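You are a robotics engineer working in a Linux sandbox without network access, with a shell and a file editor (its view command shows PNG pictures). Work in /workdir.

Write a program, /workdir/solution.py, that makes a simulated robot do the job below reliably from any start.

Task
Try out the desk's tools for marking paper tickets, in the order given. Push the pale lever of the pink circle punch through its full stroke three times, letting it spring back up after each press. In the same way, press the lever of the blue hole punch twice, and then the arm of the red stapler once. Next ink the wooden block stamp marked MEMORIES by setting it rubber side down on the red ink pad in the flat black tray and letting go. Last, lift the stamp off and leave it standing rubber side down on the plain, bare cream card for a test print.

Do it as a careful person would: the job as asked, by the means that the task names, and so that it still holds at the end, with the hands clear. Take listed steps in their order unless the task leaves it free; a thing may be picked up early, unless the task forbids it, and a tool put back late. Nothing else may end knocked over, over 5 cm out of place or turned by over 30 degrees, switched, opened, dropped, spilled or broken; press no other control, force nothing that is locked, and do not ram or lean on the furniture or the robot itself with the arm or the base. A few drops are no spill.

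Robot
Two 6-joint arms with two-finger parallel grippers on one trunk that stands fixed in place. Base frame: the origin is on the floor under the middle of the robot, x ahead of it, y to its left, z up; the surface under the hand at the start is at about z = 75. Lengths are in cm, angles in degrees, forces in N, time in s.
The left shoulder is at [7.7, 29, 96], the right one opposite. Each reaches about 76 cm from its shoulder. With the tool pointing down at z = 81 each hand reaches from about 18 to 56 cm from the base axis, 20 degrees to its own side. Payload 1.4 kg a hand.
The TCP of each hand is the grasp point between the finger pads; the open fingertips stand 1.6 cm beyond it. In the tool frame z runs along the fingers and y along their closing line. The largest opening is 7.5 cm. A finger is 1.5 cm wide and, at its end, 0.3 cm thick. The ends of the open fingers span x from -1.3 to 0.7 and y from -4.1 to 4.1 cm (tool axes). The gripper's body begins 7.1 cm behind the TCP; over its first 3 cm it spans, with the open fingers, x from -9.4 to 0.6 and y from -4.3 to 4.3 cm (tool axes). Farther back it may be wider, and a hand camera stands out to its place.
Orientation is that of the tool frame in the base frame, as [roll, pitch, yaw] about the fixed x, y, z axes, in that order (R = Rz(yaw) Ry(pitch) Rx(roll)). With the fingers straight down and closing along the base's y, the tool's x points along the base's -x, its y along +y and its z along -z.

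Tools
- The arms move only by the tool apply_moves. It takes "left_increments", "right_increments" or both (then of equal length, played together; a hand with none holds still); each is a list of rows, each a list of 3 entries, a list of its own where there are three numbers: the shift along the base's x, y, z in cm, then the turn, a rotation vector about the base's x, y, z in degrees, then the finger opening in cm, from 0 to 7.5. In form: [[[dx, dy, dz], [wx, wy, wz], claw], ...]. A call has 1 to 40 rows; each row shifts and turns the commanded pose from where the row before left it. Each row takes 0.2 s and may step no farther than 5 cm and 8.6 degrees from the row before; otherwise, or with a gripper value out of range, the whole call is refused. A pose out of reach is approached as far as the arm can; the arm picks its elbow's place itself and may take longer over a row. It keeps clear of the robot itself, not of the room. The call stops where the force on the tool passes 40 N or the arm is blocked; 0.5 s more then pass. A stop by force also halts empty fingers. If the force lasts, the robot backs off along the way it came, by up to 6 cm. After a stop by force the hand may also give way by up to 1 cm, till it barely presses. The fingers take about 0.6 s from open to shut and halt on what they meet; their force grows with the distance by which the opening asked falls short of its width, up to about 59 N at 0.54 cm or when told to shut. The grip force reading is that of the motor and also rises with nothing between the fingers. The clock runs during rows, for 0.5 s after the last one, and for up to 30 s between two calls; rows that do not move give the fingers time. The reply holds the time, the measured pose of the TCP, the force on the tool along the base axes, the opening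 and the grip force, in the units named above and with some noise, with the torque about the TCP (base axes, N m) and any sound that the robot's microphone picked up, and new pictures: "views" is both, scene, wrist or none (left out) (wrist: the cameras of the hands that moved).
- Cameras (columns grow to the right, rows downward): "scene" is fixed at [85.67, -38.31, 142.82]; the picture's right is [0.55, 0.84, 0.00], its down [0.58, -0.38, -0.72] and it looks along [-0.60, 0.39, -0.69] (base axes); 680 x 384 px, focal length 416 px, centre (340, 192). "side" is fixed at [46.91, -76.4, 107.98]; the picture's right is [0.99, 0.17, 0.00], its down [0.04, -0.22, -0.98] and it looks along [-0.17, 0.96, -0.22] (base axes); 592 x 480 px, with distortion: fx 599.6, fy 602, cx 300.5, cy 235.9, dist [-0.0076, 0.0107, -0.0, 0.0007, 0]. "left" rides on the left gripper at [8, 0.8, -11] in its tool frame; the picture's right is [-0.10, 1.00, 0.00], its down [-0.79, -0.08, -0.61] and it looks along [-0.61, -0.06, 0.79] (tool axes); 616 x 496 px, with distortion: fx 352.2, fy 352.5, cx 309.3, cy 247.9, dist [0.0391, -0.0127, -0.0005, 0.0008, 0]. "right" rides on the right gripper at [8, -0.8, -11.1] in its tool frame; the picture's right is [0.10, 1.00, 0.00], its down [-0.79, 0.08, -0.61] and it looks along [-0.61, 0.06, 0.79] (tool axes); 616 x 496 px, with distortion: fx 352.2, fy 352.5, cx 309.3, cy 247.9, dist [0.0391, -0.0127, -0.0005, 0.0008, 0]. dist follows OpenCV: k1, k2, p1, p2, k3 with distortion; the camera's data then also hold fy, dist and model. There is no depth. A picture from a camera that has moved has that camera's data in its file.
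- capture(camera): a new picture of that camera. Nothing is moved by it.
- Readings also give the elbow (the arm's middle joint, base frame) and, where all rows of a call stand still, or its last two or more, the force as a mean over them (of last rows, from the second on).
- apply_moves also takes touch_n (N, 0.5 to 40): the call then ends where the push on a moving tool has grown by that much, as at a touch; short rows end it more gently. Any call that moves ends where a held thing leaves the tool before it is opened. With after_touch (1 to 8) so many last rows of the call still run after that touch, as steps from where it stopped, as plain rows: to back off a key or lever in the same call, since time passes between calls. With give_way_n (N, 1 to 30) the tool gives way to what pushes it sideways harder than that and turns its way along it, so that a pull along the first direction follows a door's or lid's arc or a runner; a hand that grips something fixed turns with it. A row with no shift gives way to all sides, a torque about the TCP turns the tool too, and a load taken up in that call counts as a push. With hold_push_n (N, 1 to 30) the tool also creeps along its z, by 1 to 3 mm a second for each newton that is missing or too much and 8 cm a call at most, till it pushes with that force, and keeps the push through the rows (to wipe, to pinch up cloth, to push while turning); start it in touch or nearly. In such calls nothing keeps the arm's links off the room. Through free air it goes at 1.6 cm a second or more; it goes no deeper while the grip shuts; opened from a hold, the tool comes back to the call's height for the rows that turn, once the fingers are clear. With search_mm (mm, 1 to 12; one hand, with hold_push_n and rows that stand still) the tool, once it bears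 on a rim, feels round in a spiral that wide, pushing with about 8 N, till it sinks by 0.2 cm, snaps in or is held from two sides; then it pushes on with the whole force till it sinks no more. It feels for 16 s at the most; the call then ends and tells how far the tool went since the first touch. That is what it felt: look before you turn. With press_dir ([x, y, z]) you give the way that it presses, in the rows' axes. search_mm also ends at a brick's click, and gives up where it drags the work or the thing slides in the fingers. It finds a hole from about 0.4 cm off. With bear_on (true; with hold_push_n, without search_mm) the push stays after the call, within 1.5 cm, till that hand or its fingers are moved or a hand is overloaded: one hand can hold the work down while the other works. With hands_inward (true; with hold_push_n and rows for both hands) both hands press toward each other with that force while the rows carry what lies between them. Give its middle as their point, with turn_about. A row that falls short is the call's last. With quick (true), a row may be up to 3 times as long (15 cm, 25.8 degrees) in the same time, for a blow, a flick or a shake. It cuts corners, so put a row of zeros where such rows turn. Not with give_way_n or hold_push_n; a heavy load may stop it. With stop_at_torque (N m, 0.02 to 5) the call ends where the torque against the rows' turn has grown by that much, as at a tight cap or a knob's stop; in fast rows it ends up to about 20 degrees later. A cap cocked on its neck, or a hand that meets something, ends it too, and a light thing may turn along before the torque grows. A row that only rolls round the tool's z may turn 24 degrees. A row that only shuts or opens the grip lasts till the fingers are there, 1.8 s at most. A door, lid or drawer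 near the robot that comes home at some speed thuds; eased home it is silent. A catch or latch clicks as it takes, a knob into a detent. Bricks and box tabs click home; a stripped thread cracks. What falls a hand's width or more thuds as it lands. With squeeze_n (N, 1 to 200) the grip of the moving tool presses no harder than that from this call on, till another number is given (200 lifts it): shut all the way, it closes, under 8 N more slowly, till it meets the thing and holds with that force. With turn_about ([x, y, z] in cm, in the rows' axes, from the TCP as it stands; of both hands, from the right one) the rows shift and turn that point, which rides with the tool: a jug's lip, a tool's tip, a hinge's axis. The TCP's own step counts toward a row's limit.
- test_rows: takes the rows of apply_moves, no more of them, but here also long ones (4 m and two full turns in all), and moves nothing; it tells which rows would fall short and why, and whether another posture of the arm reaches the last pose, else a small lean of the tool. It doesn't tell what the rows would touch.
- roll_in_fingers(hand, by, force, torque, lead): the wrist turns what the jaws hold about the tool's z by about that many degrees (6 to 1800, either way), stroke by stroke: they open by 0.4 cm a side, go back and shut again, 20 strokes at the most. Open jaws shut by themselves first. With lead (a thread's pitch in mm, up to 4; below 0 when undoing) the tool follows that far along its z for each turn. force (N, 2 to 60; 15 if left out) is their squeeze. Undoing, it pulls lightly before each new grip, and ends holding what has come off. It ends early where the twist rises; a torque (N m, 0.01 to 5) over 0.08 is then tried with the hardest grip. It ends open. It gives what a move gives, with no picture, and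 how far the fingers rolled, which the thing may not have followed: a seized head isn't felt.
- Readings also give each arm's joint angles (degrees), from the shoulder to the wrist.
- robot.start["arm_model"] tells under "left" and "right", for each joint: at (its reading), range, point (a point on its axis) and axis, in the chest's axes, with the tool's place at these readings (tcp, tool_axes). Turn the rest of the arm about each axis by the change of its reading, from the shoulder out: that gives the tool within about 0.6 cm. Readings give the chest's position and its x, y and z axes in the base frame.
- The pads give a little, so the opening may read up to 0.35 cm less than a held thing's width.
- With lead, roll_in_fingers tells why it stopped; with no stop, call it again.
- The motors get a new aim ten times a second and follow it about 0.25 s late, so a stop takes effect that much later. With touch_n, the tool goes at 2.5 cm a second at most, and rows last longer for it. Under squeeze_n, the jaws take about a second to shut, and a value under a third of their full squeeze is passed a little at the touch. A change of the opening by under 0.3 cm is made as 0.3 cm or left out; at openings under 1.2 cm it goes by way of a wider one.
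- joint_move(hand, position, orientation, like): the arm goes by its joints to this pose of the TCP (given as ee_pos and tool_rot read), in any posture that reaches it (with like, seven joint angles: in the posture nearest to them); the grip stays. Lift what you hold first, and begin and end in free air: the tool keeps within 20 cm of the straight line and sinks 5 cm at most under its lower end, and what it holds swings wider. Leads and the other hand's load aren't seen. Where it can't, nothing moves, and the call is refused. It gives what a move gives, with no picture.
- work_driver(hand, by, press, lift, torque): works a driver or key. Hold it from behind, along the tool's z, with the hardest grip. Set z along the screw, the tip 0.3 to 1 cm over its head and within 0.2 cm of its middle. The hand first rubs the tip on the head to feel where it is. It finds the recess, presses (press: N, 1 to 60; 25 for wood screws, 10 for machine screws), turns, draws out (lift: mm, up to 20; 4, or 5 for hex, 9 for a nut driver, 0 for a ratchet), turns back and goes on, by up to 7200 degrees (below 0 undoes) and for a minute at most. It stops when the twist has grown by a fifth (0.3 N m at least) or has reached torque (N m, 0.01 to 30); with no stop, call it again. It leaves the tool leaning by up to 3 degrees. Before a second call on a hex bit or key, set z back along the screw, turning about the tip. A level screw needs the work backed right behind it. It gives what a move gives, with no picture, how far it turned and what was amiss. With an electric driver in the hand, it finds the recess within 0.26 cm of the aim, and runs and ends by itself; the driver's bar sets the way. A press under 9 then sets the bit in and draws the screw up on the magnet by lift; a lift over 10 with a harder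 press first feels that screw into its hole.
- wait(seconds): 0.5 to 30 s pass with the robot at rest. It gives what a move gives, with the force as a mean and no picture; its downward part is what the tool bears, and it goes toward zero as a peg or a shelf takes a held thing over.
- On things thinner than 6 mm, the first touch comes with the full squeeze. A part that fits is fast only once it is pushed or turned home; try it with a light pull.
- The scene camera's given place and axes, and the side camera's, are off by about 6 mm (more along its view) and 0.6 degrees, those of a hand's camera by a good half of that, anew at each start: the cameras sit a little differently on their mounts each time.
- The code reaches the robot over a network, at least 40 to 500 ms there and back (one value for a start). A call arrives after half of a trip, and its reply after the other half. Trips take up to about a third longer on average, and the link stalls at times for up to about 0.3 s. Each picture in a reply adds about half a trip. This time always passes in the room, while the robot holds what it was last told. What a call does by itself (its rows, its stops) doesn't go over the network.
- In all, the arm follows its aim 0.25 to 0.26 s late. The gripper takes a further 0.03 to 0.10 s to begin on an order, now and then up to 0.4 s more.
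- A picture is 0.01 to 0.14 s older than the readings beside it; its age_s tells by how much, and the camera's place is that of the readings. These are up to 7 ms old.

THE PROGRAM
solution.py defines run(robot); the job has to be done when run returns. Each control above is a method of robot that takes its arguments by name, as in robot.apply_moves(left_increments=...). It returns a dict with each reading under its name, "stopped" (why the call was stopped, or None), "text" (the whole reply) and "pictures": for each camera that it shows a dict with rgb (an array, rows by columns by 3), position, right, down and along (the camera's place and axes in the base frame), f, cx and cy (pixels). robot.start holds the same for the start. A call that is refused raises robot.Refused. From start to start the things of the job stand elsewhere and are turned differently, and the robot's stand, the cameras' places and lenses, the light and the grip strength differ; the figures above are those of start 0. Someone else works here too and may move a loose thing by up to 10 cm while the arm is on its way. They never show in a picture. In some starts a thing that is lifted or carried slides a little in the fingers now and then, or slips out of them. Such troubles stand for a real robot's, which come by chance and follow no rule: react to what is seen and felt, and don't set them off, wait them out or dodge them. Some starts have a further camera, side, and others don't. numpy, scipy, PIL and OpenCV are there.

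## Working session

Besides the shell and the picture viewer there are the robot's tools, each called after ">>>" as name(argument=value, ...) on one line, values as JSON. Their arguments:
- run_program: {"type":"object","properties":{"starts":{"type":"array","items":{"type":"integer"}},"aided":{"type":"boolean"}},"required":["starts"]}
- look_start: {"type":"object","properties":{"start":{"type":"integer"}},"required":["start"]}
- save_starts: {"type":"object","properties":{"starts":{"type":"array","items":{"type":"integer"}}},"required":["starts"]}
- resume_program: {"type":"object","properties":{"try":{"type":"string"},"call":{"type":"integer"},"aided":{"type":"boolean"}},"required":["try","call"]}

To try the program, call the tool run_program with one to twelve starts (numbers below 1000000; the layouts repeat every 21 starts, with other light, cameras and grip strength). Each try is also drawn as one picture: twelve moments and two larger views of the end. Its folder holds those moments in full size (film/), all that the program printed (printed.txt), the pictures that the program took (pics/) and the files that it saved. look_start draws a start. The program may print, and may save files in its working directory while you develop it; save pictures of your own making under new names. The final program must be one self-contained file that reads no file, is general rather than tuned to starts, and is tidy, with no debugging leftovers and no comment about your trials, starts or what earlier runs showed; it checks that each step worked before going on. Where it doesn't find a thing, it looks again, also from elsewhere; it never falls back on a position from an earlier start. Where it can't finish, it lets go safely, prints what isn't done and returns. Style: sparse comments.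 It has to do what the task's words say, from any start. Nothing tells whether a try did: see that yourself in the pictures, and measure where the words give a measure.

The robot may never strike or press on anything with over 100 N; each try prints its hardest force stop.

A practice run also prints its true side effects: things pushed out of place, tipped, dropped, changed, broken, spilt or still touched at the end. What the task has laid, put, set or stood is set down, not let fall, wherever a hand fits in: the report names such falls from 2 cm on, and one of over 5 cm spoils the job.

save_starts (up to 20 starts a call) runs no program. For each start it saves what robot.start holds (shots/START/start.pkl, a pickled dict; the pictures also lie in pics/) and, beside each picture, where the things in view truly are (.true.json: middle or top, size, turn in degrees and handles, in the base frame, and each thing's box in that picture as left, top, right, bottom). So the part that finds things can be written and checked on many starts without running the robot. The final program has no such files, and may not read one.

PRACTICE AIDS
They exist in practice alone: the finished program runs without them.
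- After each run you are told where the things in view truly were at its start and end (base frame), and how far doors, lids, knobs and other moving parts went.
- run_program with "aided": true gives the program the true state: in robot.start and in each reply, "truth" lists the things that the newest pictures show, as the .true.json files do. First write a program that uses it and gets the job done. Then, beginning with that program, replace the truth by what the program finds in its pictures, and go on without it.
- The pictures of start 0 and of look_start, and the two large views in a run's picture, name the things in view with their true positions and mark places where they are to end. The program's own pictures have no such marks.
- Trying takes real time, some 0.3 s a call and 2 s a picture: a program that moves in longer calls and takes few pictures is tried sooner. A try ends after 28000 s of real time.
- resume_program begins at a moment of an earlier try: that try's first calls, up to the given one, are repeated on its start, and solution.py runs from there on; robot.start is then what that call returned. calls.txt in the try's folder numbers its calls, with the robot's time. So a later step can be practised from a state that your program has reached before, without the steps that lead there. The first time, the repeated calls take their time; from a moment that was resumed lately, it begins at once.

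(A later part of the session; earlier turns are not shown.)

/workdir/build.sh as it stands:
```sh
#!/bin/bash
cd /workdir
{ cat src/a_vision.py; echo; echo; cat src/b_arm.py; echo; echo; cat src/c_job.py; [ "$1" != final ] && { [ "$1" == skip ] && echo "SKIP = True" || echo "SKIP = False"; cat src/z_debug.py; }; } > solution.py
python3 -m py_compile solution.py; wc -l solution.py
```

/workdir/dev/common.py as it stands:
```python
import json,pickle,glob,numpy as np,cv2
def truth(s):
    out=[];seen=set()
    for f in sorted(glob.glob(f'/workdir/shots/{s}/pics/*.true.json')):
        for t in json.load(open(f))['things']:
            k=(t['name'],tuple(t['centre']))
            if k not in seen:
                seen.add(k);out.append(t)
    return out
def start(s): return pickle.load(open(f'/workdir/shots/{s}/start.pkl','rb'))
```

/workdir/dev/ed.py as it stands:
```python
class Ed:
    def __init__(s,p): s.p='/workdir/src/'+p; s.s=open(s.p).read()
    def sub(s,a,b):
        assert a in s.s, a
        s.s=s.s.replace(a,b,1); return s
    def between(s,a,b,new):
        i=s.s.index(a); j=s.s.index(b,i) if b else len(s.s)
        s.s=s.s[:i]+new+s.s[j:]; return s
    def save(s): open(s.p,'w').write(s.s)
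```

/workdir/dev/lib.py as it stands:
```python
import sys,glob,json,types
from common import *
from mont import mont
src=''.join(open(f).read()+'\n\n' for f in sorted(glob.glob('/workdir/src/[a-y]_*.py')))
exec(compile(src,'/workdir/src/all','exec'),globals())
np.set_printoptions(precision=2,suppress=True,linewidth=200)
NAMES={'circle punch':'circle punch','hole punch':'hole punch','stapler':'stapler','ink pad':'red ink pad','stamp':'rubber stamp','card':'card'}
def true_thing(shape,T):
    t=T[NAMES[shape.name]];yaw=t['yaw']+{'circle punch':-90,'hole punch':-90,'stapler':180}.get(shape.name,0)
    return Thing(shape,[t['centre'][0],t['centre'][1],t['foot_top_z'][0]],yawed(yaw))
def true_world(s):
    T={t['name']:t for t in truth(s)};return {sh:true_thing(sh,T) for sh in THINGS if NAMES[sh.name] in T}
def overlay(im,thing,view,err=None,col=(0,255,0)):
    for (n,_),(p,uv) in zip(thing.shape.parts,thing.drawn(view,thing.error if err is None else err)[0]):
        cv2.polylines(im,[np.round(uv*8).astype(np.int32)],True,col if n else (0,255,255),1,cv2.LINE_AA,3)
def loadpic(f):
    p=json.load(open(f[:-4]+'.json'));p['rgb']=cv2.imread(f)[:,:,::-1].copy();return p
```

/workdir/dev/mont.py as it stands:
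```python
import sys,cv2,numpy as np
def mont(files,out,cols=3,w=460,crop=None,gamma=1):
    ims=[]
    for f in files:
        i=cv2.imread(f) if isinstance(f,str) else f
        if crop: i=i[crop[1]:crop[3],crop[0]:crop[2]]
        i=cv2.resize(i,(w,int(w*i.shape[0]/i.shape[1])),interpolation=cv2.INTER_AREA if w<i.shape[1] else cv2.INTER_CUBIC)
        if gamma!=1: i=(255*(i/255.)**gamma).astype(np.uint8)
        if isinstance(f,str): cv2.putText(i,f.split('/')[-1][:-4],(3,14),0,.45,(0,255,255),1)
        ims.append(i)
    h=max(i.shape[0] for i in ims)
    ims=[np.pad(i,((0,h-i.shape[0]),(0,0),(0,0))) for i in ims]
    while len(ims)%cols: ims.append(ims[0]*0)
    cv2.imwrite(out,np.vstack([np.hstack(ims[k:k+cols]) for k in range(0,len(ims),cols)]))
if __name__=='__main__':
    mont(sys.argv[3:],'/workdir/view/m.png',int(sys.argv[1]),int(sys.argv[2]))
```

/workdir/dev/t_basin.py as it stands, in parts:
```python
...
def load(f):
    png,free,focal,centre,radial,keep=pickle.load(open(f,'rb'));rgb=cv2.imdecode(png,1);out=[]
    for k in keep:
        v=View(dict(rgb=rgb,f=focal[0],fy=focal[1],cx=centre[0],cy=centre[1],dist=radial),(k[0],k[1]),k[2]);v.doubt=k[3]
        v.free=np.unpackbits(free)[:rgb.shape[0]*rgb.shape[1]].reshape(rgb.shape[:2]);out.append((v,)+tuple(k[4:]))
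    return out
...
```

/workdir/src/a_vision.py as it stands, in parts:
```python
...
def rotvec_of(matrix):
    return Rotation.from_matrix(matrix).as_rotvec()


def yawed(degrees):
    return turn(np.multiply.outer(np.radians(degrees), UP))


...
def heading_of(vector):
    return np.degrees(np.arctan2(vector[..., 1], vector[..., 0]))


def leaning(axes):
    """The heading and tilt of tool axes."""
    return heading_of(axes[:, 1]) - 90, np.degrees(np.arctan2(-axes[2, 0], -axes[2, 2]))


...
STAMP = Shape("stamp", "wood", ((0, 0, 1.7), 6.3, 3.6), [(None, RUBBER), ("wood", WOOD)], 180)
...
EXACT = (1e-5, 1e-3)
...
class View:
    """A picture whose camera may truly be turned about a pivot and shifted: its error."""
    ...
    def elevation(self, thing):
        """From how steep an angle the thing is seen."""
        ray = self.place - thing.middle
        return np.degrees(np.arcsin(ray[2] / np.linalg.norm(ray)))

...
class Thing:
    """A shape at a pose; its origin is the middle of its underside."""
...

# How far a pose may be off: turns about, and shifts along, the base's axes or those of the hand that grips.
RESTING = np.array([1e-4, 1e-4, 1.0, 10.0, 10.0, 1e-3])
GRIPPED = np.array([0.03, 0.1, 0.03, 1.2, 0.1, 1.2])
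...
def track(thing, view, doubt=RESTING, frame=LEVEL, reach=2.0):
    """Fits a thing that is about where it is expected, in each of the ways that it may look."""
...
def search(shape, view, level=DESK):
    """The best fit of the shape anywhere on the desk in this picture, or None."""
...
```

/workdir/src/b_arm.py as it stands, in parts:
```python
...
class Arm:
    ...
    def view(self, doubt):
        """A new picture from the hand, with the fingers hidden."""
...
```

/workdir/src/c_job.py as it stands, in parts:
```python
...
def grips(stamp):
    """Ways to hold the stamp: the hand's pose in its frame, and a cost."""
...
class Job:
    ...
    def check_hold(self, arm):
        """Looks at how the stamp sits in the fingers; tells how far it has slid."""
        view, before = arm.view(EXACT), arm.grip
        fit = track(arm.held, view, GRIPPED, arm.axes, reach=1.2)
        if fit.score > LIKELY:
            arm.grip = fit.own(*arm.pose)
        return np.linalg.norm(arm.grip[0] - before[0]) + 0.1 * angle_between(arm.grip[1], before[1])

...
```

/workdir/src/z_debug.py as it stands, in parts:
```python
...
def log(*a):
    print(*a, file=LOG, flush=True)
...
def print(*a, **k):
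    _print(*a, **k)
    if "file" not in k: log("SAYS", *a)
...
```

```bash
cd /workdir/dev; cat > t_holdstat.py <<'E'
import glob,re,sys,numpy as np
for d in sorted(glob.glob('../runs/0[23]*')):
    try: L=[l for l in open(d+'/log.txt') if not l.startswith('  #')]
    except: continue
    if not any(l.startswith('MEET') for l in L): continue
    k=max(i for i,l in enumerate(L) if l.startswith('CLOSE'))
    R=L[k:]
    g=[re.search(r'grip (\[.*?\]) head (\S+) tilt (\S+)',l) for l in R]
    g=[(x.group(1),x.group(3)) for x in g if x]
    v=lambda l:np.array(re.search(r'\[(.*?)\]',l).group(1).split(),float)
    try:
        cards=[v(l) for l in R if 'sight card' in l]
        st=[v(l) for l in R if 'sight stamp' in l]
        hold=[v(l) for l in R if 'hold stamp' in l]
        down=[l for l in R if l.startswith('DOWN')][0]
        head=float(re.search(r'head (\S+)',down).group(1)); tilt=re.search(r'tilt (\S+)',down).group(1)
        u=np.array([np.cos(np.radians(head)),np.sin(np.radians(head)),0])
        print(d[8:],g,'down tilt',tilt,'planned %.1f got %.1f'%((hold[-1]-cards[-2])@u,(st[-1]-cards[-1])@u))
    except Exception as e: print(d,g,'?')
E
python3 t_holdstat.py
```

```text
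../runs/021_start42 [('[0.71 0.   0.54]', '-135'), ('[0.65 0.02 0.64]', '-135'), ('[0.62 0.02 0.66]', '-136'), ('[0.61 0.02 0.68]', '-137'), ('[0.61 0.02 0.69]', '-137'), ('[0.61 0.02 0.7 ]', '-137'), ('[0.59 0.02 0.72]', '-138'), ('[0.59 0.02 0.73]', '-138'), ('[0.57 0.02 0.75]', '-139')] ?
023_start42 [('[2.2 0.  2.1]', '51'), ('[2.33 0.01 2.11]', '51'), ('[2.56 0.   2.15]', '50')] down tilt 51 planned 0.3 got -0.6
025_start84 [('[-2.1   0.    2.12]', '45'), ('[-1.84  0.04  1.78]', '40'), ('[-1.77  0.03  1.78]', '41'), ('[-1.81  0.03  1.82]', '43'), ('[-1.92  0.03  1.87]', '44'), ('[-1.95  0.04  1.89]', '45'), ('[-2.    0.04  1.9 ]', '46')] down tilt 48 planned -0.3 got -1.2
026_start1010 [('[2.2 0.  2.1]', '63'), ('[2.35 0.03 2.53]', '63'), ('[2.53 0.03 2.62]', '63')] down tilt 51 planned -0.3 got -0.6
026_start1014 [('[2.2 0.  2.1]', '61'), ('[ 2.36 -0.03  2.3 ]', '61'), ('[ 2.62 -0.03  2.3 ]', '61')] down tilt 51 planned -0.1 got -0.5
026_start1023 [('[2.2 0.  2.1]', '59'), ('[2.43 0.03 2.2 ]', '59'), ('[2.41 0.03 2.23]', '59')] down tilt 52 planned -0.1 got -0.2
026_start1025 [('[2.2 0.  2.1]', '65'), ('[2.53 0.03 2.41]', '64'), ('[2.6  0.01 2.41]', '63')] down tilt 51 planned -0.4 got -0.6
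027_start1011 [('[2.2 0.  2.1]', '59'), ('[2.33 0.01 2.37]', '58'), ('[2.76 0.03 2.69]', '57')] down tilt 51 planned -0.4 got -0.7
031_start4203 [('[2.2 0.  2.1]', '61'), ('[2.66 0.03 2.3 ]', '59'), ('[3.06 0.05 2.24]', '59')] down tilt 52 planned -1.0 got -1.4
032_start70007 [('[2.2 0.  2.1]', '63'), ('[3.2  0.04 2.05]', '64'), ('[ 3.01 -0.02  2.1 ]', '60')] down tilt 51 planned -0.3 got -1.0
032_start70008 [('[2.2 0.  2.1]', '57'), ('[2.4  0.05 2.28]', '57'), ('[2.53 0.06 2.29]', '57')] down tilt 51 planned 0.1 got -0.4
032_start70010 [('[2.2 0.  2.1]', '65'), ('[ 2.67 -0.01  2.03]', '61'), ('[ 2.82 -0.02  2.01]', '61')] down tilt 51 planned -0.2 got -0.8
032_start70013 [('[2.2 0.  2.1]', '63'), ('[3.21 0.09 1.74]', '64'), ('[3.65 0.08 1.69]', '63')] down tilt 52 planned -0.1 got -2.4
```

```bash
cd /workdir/dev; cat > t_holdstat2.py <<'E'
import glob,re,sys,numpy as np
v=lambda l:np.array(re.search(r'\[(.*?)\]',l).group(1).split(),float)
rows=[]
for d in sorted(glob.glob('../runs/0[23]*')):
    if int(d[8:11])<26: continue
    try: L=[l for l in open(d+'/log.txt') if not l.startswith('  #')]
    except: continue
    for k,l in enumerate(L):
        if not l.startswith('DOWN'): continue
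        try:
            c=max(i for i in range(k) if L[i].startswith('CLOSE'))
            R=L[c:k]
            g=[re.search(r'grip (\[.*?\]) head (\S+) tilt (\S+)',x) for x in R]
            g=[(v(x.group(1)),float(x.group(2)),float(x.group(3))) for x in g if x]
            tg=[x for x in R if 'sight card' in x or 'sight ink' in x][-1]
            hold=[x for x in R if 'hold stamp' in x][-1]
            A=L[k+1:k+3]
            if not ('sight stamp' in A[1] and ('card' in A[0] or 'ink' in A[0])): continue
            head=float(re.search(r'head (\S+)',l).group(1))
            u=np.array([np.cos(np.radians(head)),np.sin(np.radians(head)),0])
            gh=np.radians(g[0][1]); gu=np.array([np.cos(gh),np.sin(gh),0])
            farther=-(g[-1][0]-g[0][0])@gu
            err=(v(A[1])-v(A[0]))@u-(v(hold)-v(tg))@u
            rows.append((abs(g[0][1])//45*45,g[0][2],farther,err,d[8:],'card' in tg))
        except Exception as e: pass
for h in (0,90,180):
  for lo,hi in ((0,20),(20,36),(36,70)):
    r=np.array([x[2:4] for x in rows if abs(x[0]-h)<46 and (h!=90 or x[0]==90) and (h==90 or x[0]!=90) and lo<=x[1]<hi])
    if len(r)>2:
        print(h,lo,hi,len(r),'farther %.2f+-%.2f'%(r[:,0].mean(),r[:,0].std()),'err %.2f+-%.2f'%(r[:,1].mean(),r[:,1].std()),'without fit %.2f+-%.2f'%(r.sum(1).mean(),r.sum(1).std()))
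for x in rows:
    if abs(x[3])>0.9: print(x)
E
python3 t_holdstat2.py
```

```text
0 0 20 27 farther -0.01+-0.13 err 0.11+-0.47 without fit 0.10+-0.45
0 20 36 5 farther 0.06+-0.31 err 0.24+-0.34 without fit 0.30+-0.45
0 36 70 23 farther -0.02+-0.27 err -0.34+-0.47 without fit -0.36+-0.41
90 0 20 3 farther -0.10+-0.05 err -0.19+-0.13 without fit -0.29+-0.10
180 36 70 10 farther 0.60+-0.35 err -0.59+-0.61 without fit 0.01+-0.34
(0.0, 55.0, np.float64(0.020000000000000018), np.float64(-1.0698642849925273), '026_start1008', True)
(0.0, -0.0, np.float64(-0.15), np.float64(1.0838724588198578), '027_start1016', False)
(0.0, -0.0, np.float64(-0.18), np.float64(0.9371813409130845), '027_start1018', False)
(0.0, 50.0, np.float64(0.20999999999999996), np.float64(-0.9652159102539616), '031_start4220', True)
(90.0, 50.0, np.float64(0.010000000000000009), np.float64(-1.0142870363924774), '032_start70005', True)
(180.0, 63.0, np.float64(1.4499999999999997), np.float64(-2.309620463562689), '032_start70013', True)
(0.0, 55.0, np.float64(0.54), np.float64(-1.3272353331172229), '032_start70014', True)
```

```bash
cd /workdir/dev; cat > t_slide.py <<'E'
import glob,re,sys,numpy as np
v=lambda s:np.array(s.strip('[]').split(),float)
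for d in sorted(glob.glob('../runs/0[23]*')):
    if int(d[8:11])<23: continue
    try: L=[l for l in open(d+'/log.txt') if not l.startswith('  #')]
    except: continue
    prev=None
    for l in L:
        m=re.search(r'grip (\[.*?\]) head (\S+) tilt (\S+)',l)
        if not m or l.startswith('GRIP'): continue
        if l.startswith('CLOSE'): prev=None; first=(v(m.group(1)),float(m.group(3))); continue
        g=v(m.group(1)); h=np.radians(float(m.group(2))); t=float(m.group(3))
        if prev is not None:
            dd=-(g-prev[0]); u=np.array([np.cos(h),np.sin(h),0])
            if abs(dd[2])>0.25: print(d[8:],'tilt %.0f->%.0f'%(prev[1],t),'out %.2f down %.2f'%(dd@u,-dd[2]),'angle %.0f'%np.degrees(np.arctan2(dd@u,-dd[2])))
        prev=g,t
E
python3 t_slide.py
```

```text
023_start42 tilt -40->-42 out 0.06 down -0.41 angle 172
024_start63 tilt -29->-32 out 0.02 down -0.35 angle 177
024_start63 tilt 55->54 out -0.16 down 0.54 angle -17
026_start1008 tilt 19->26 out 0.33 down 0.33 angle 45
026_start1008 tilt 26->30 out 0.27 down 0.31 angle 41
027_start1011 tilt 58->57 out 0.43 down 0.32 angle 53
027_start1015 tilt -4->-2 out -0.06 down -0.38 angle -171
027_start1016 tilt 44->36 out -0.55 down -0.32 angle -120
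027_start1018 tilt 47->52 out 0.01 down 0.28 angle 2
027_start1021 tilt 31->38 out 0.04 down 0.48 angle 5
027_start1022 tilt -0->-1 out 0.07 down 0.32 angle 12
031_start4203 tilt 33->41 out 0.17 down 0.32 angle 28
032_start70006 tilt 29->33 out 0.08 down 0.60 angle 8
032_start70012 tilt -1->-4 out -0.02 down 0.48 angle -2
032_start70013 tilt 34->32 out -0.27 down 0.50 angle -28
```

```bash
cd /workdir/dev; cp -r ../src src_bak_032; python3 - <<'E'
from ed import Ed
Ed('c_job.py').sub('''        view, before = arm.view(EXACT), arm.grip
        fit = track(arm.held, view, GRIPPED, arm.axes, reach=1.2)
''','''        view, before = arm.view(EXACT), arm.grip
        # From low down, the stamp shows little of its range.
        doubt = GRIPPED / [1, 1, 1, 100 if view.elevation(arm.held) < 20 else 1, 1, 1]
        fit = track(arm.held, view, doubt, yawed(leaning(arm.axes)[0]), reach=1.2)
''').save()
Ed('a_vision.py').sub("# How far a pose may be off: turns about, and shifts along, the base's axes or those of the hand that grips.","# How far a pose may be off: turns about, and shifts along, the base's axes; in a grip, y is the closing line.").save()
E
cd ..; ./build.sh; cd dev; cat replay.py | head -70
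```

```text
1460 solution.py
"""Replays a try's pictures to the current program, with ideal moves in between: replay.py RUN [max picture]"""
import os,sys
exec(open('/workdir/dev/lib.py').read())
run_dir='/workdir/runs/'+sys.argv[1];stop=int(sys.argv[2]) if len(sys.argv)>2 else 9999
os.makedirs('/workdir/view/replay',exist_ok=True);os.chdir('/workdir/view/replay');os.system('rm -f fit*')
class Done(Exception): pass
class Replay:
    class Refused(Exception): pass
    def __init__(s):
        k=int(sys.argv[1].split('start')[1]);s0=start(k%21);fs=sorted(glob.glob(run_dir+'/pics/*.png'))
        name=lambda f:f[:-4].split('_')[-1]
        first={name(f):loadpic(f) for f in fs if f.split('/')[-1].startswith('000')};s.queue=[(name(f),f) for f in fs if not f.split('/')[-1].startswith('000')]
        s.pose={};s.w={};s.mount={};s.start=dict(s0,pictures=first)
        for h in('left','right'):
            p=np.array(s0[h+'_ee_pos']);a=Rotation.from_euler('xyz',s0[h+'_tool_rot'],degrees=True).as_matrix()
            cp,ca=camera_pose(s0['pictures'][h]);s.mount[h]=((cp-p)@a,a.T@ca);s.w[h]=7.5;s.snap(h,first[h])
        s.start.update({k:v for k,v in s.reply().items() if k!='pictures'})
    def snap(s,h,pic):
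        cp,ca=camera_pose(pic);a=ca@s.mount[h][1].T;s.pose[h]=[cp-a@s.mount[h][0],a]
    def reply(s):
        r={'stopped':None,'text':'','pictures':{}}
        for h,(p,a) in s.pose.items():
            r[h+'_ee_pos']=np.array(p);r[h+'_tool_rot']=list(Rotation.from_matrix(a).as_euler('xyz',degrees=True));r[h+'_gripper_width']=s.w[h];r[h+'_wrist_force']=[0,0,0]
        return r
    def wait(s,seconds):
        if not s.queue or int(s.queue[0][1].split('/')[-1][:3])>stop: raise Done
        c,f=s.queue[0]
        if c in s.pose: s.snap(c,loadpic(f))
        return s.reply()
    def capture(s,camera):
        if not s.queue: raise Done
        if camera in('scene','side') and s.queue[0][0]!=camera: return {'text':'','pictures':{camera:s.start['pictures'][camera]}}
        c,f=s.queue.pop(0);log('PIC',f.split('/')[-1])
        if c!=camera: log('DIVERGED wanted',camera);raise Done
        return {'text':'','pictures':{c:loadpic(f)}}
    def apply_moves(s,**k):
        for key,rows in k.items():
            h=key.split('_')[0]
            for d,w,g in rows:
                s.pose[h]=[s.pose[h][0]+d,turn(np.radians(w))@s.pose[h][1]]
                if g>0 or s.w[h]>3.5 and not s.closing: s.w[h]=g
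        return s.reply()
R=Replay.__new__(Replay);R.closing=False;R.__init__()
Job.stroke=lambda s,arm,home,force:True
Job.set_down=lambda s,arm,h:arm.lower(h-0.4-arm.place[2])
_close=Job.close_on
def close_on(s,arm,grip):
    R.closing=True;R.w[arm.side]=width_at(grip)-0.1
    try: _close(s,arm,grip)
    finally: R.closing=False
Job.close_on=close_on
_apply=Replay.apply_moves
def apply_moves(s,**k):
    keep={h:w for h,w in s.w.items() if abs(w-2.9)<1e-6 or abs(w-5.9)<0.05 and w!=round(w,3)};r=_apply(s,**k)
    for key,rows in k.items():
        h=key.split('_')[0]
        if rows[-1][2]==0 and (R.closing or any(a.side==h and a.grip for a in JOB[0].arms)): s.w[h]=HELD[h]
    return s.reply()
HELD={};JOB=[]
def close_on2(s,arm,grip):
    HELD[arm.side]=width_at(grip)-0.1;close_on(s,arm,grip)
Job.close_on=close_on2;Replay.apply_moves=apply_moves
_init=Job.__init__
def init(s,r): JOB.append(s);_init(s,r)
Job.__init__=init
_sight=Job.sight
def sight(s,arm,shape):
    arm.state=R.wait(0.5);return _sight(s,arm,shape)
Job.sight=sight
FAIL=[int(x) for x in os.environ.get('NOREST','').split()]
```

```bash
cd /workdir/dev; cat > t_hold3.py <<'E'
import os,sys,re
exec(open('/workdir/dev/lib.py').read())
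import pickle
for d in sorted(glob.glob('/workdir/runs/03[12]_*')):
    for f in sorted(glob.glob(d+'/fit*.pkl')):
        png,free,focal,centre,radial,keep=pickle.load(open(f,'rb'))
        place,axes,pivot,doubt,name,fp,fa,err,guess,tag=keep[0]
        if tag!='hold': continue
        rgb=cv2.imdecode(png,1)
        v=View(dict(rgb=rgb,f=focal[0],fy=focal[1],cx=centre[0],cy=centre[1],dist=radial),(place,axes),pivot)
        v.free=np.unpackbits(free)[:rgb.shape[0]*rgb.shape[1]].reshape(rgb.shape[:2])
        t=Thing(STAMP,guess[0],guess[1])
        if v.elevation(t)>=20: continue
        hd=heading_of(pivot-place); 
        ys=[t.axes[:,0],t.axes[:,1]]; y=max(ys,key=lambda a:abs(a@axes[:,0])); 
        fr=yawed(heading_of(y)-90); fr=fr if fr[:,0]@(pivot-place)>0 else fr@yawed(180)
        out=[]
        for k in (1,100):
            fit=track(t,v,GRIPPED/[1,1,1,k,1,1],fr,reach=1.2)
            dp=(fit.middle-t.middle)@fr; rot=np.degrees(rotvec_of(fit.axes@t.axes.T))@fr
            out.append('%.2f d(%.2f %.2f) pitch %.0f'%(fit.score,dp[0],dp[2],rot[1]))
        print(f[14:],'el %.0f'%v.elevation(t),' | '.join(out))
E
OMP_NUM_THREADS=1 python3 t_hold3.py
```

```text
031_start4203/fit13.pkl el 19 0.94 d(-0.18 0.45) pitch -7 | 0.94 d(-0.13 0.45) pitch -7
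031_start4203/fit20.pkl el 3 0.92 d(-0.15 0.24) pitch 0 | 0.94 d(0.01 0.25) pitch 0
031_start4203/fit21.pkl el 2 0.92 d(-0.00 0.01) pitch -0 | 0.93 d(-0.00 0.01) pitch -0
031_start4203/fit24.pkl el 6 0.92 d(1.04 -0.33) pitch 0 | 0.89 d(0.10 -0.50) pitch 5
031_start4203/fit27.pkl el 7 0.92 d(0.38 -0.04) pitch 1 | 0.90 d(0.09 -0.20) pitch 5
031_start4207/fit20.pkl el 8 0.92 d(0.18 0.19) pitch 1 | 0.92 d(0.04 0.09) pitch 2
031_start4207/fit24.pkl el 7 0.94 d(-0.25 -0.05) pitch 1 | 0.94 d(0.01 -0.09) pitch 0
031_start4220/fit19.pkl el 9 0.93 d(-0.04 0.10) pitch 1 | 0.95 d(0.04 -0.04) pitch 2
031_start4220/fit22.pkl el 7 0.92 d(0.25 -0.06) pitch 0 | 0.91 d(0.00 -0.04) pitch 0
032_start70003/fit19.pkl el 19 0.96 d(-0.25 -0.10) pitch 3 | 0.96 d(-0.13 0.41) pitch -7
032_start70003/fit22.pkl el 18 0.91 d(-0.13 0.05) pitch -3 | 0.91 d(-0.07 0.03) pitch -3
032_start70004/fit19.pkl el 13 0.93 d(0.24 -0.20) pitch 3 | 0.91 d(0.10 -0.27) pitch 5
032_start70004/fit22.pkl el 11 0.92 d(0.23 -0.04) pitch -3 | 0.87 d(0.06 -0.31) pitch 3
032_start70005/fit21.pkl el 14 0.87 d(-0.29 0.42) pitch -1 | 0.86 d(-0.02 0.39) pitch -1
032_start70005/fit24.pkl el 9 0.87 d(-0.02 -0.08) pitch 3 | 0.89 d(-0.01 0.02) pitch -1
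032_start70005/fit27.pkl el 8 0.94 d(-0.29 0.15) pitch 3 | 0.93 d(0.00 0.09) pitch 0
032_start70005/fit30.pkl el 8 0.93 d(0.22 -0.23) pitch 0 | 0.94 d(0.05 -0.22) pitch 3
032_start70007/fit19.pkl el 10 0.94 d(-0.12 0.07) pitch 3 | 0.93 d(0.04 0.03) pitch 2
032_start70007/fit20.pkl el 6 0.93 d(-0.30 0.04) pitch -0 | 0.94 d(-0.01 -0.02) pitch -0
032_start70007/fit23.pkl el -6 0.91 d(0.97 0.03) pitch 1 | 0.83 d(0.06 -0.24) pitch 3
032_start70007/fit26.pkl el 10 0.89 d(-0.09 0.20) pitch -4 | 0.86 d(0.02 -0.09) pitch 1
032_start70008/fit19.pkl el 4 0.94 d(0.22 0.22) pitch 0 | 0.93 d(0.02 0.18) pitch 1
032_start70008/fit20.pkl el 2 0.94 d(-0.11 0.00) pitch -0 | 0.95 d(-0.01 0.04) pitch -1
032_start70008/fit23.pkl el 6 0.95 d(0.19 -0.20) pitch 0 | 0.94 d(0.07 -0.35) pitch 4
032_start70008/fit26.pkl el 9 0.91 d(0.13 -0.02) pitch -0 | 0.90 d(0.04 -0.11) pitch 2
032_start70009/fit19.pkl el 15 0.90 d(-0.09 -0.03) pitch 3 | 0.91 d(-0.00 0.13) pitch -0
032_start70009/fit22.pkl el 11 0.82 d(-0.14 0.07) pitch -0 | 0.92 d(0.12 -0.37) pitch 6
032_start70010/fit19.pkl el 7 0.89 d(-0.22 0.20) pitch -0 | 0.93 d(0.03 0.06) pitch 2
032_start70010/fit20.pkl el 5 0.93 d(-0.02 0.00) pitch 0 | 0.93 d(0.00 0.00) pitch 0
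032_start70010/fit23.pkl el 6 0.91 d(0.59 0.16) pitch -4 | 0.89 d(0.05 -0.14) pitch 2
032_start70010/fit26.pkl el 7 0.85 d(0.32 -0.03) pitch 0 | 0.85 d(0.02 -0.06) pitch 1
032_start70011/fit19.pkl el 13 0.94 d(-0.16 0.41) pitch -2 | 0.94 d(-0.04 0.39) pitch -2
032_start70011/fit22.pkl el 13 0.93 d(-0.03 -0.12) pitch 3 | 0.93 d(0.05 -0.11) pitch 3
032_start70012/fit19.pkl el 9 0.94 d(-0.09 0.25) pitch 1 | 0.93 d(0.01 0.23) pitch 1
032_start70012/fit22.pkl el 6 0.94 d(-0.11 0.02) pitch -0 | 0.94 d(-0.01 0.00) pitch -0
032_start70013/fit19.pkl el 9 0.95 d(-0.09 -0.01) pitch 2 | 0.94 d(0.03 -0.03) pitch 2
032_start70013/fit20.pkl el 5 0.94 d(-0.35 0.07) pitch 0 | 0.95 d(-0.01 0.03) pitch -1
032_start70013/fit23.pkl el -2 0.93 d(0.98 0.27) pitch 1 | 0.83 d(0.00 0.18) pitch 0
032_start70013/fit26.pkl el 8 0.90 d(0.43 0.04) pitch -2 | 0.87 d(-0.01 -0.00) pitch -0
032_start70014/fit19.pkl el 3 0.98 d(0.54 0.40) pitch 1 | 0.93 d(0.02 0.34) pitch 1
032_start70014/fit22.pkl el 5 0.99 d(-0.00 0.03) pitch 0 | 0.99 d(0.00 0.04) pitch 0
```

```bash
cd /workdir/dev; python3 - <<'E'
from ed import Ed
Ed('c_job.py').sub('view.elevation(arm.held) < 20','view.elevation(arm.held) < 12').save()
E
cd ..; ./build.sh; cd dev; time OMP_NUM_THREADS=1 python3 mock.py 2 20 6:move 3:slip1t12 2>&1 | tail -20
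```

```text
1460 solution.py
2 calls 173 strokes [3, 2, 1] lifts 3 off card [ 0.2 -0.1  0. ] up 1.00 held [] 
20 calls 156 strokes [3, 2, 1] lifts 2 off card [-1.1  0.   0. ] up 1.00 held [] 
6:move calls 185 strokes [3, 2, 1] lifts 3 off card [ 0.2 -0.1  0. ] up 1.00 held [] ['rest [49.4 42.7] drop 0.2 up [0 0 1]', 'rest [63.  -5.9] drop 0.4 up [0 0 1]']
Trying again: the stamp has been moved.
3:slip1t12 calls 195 strokes [3, 2, 1] lifts 4 off card [1.1 0.  0. ] up 1.00 held [] ['rest [41.  19.8] drop 8.6 up [ 0  0 -1]', 'rest [38.  39.9] drop 0.2 up [-1  0  0]', 'rest [49.6 29.5] drop 0.2 up [0 0 1]', 'rest [62.7 -3. ] drop 0.0 up [0 0 1]']
Trying again: the stamp slipped out of the fingers.
Trying again: the stamp needs a new grip.

real	0m37.565s
user	0m57.409s
sys	0m2.964s
```

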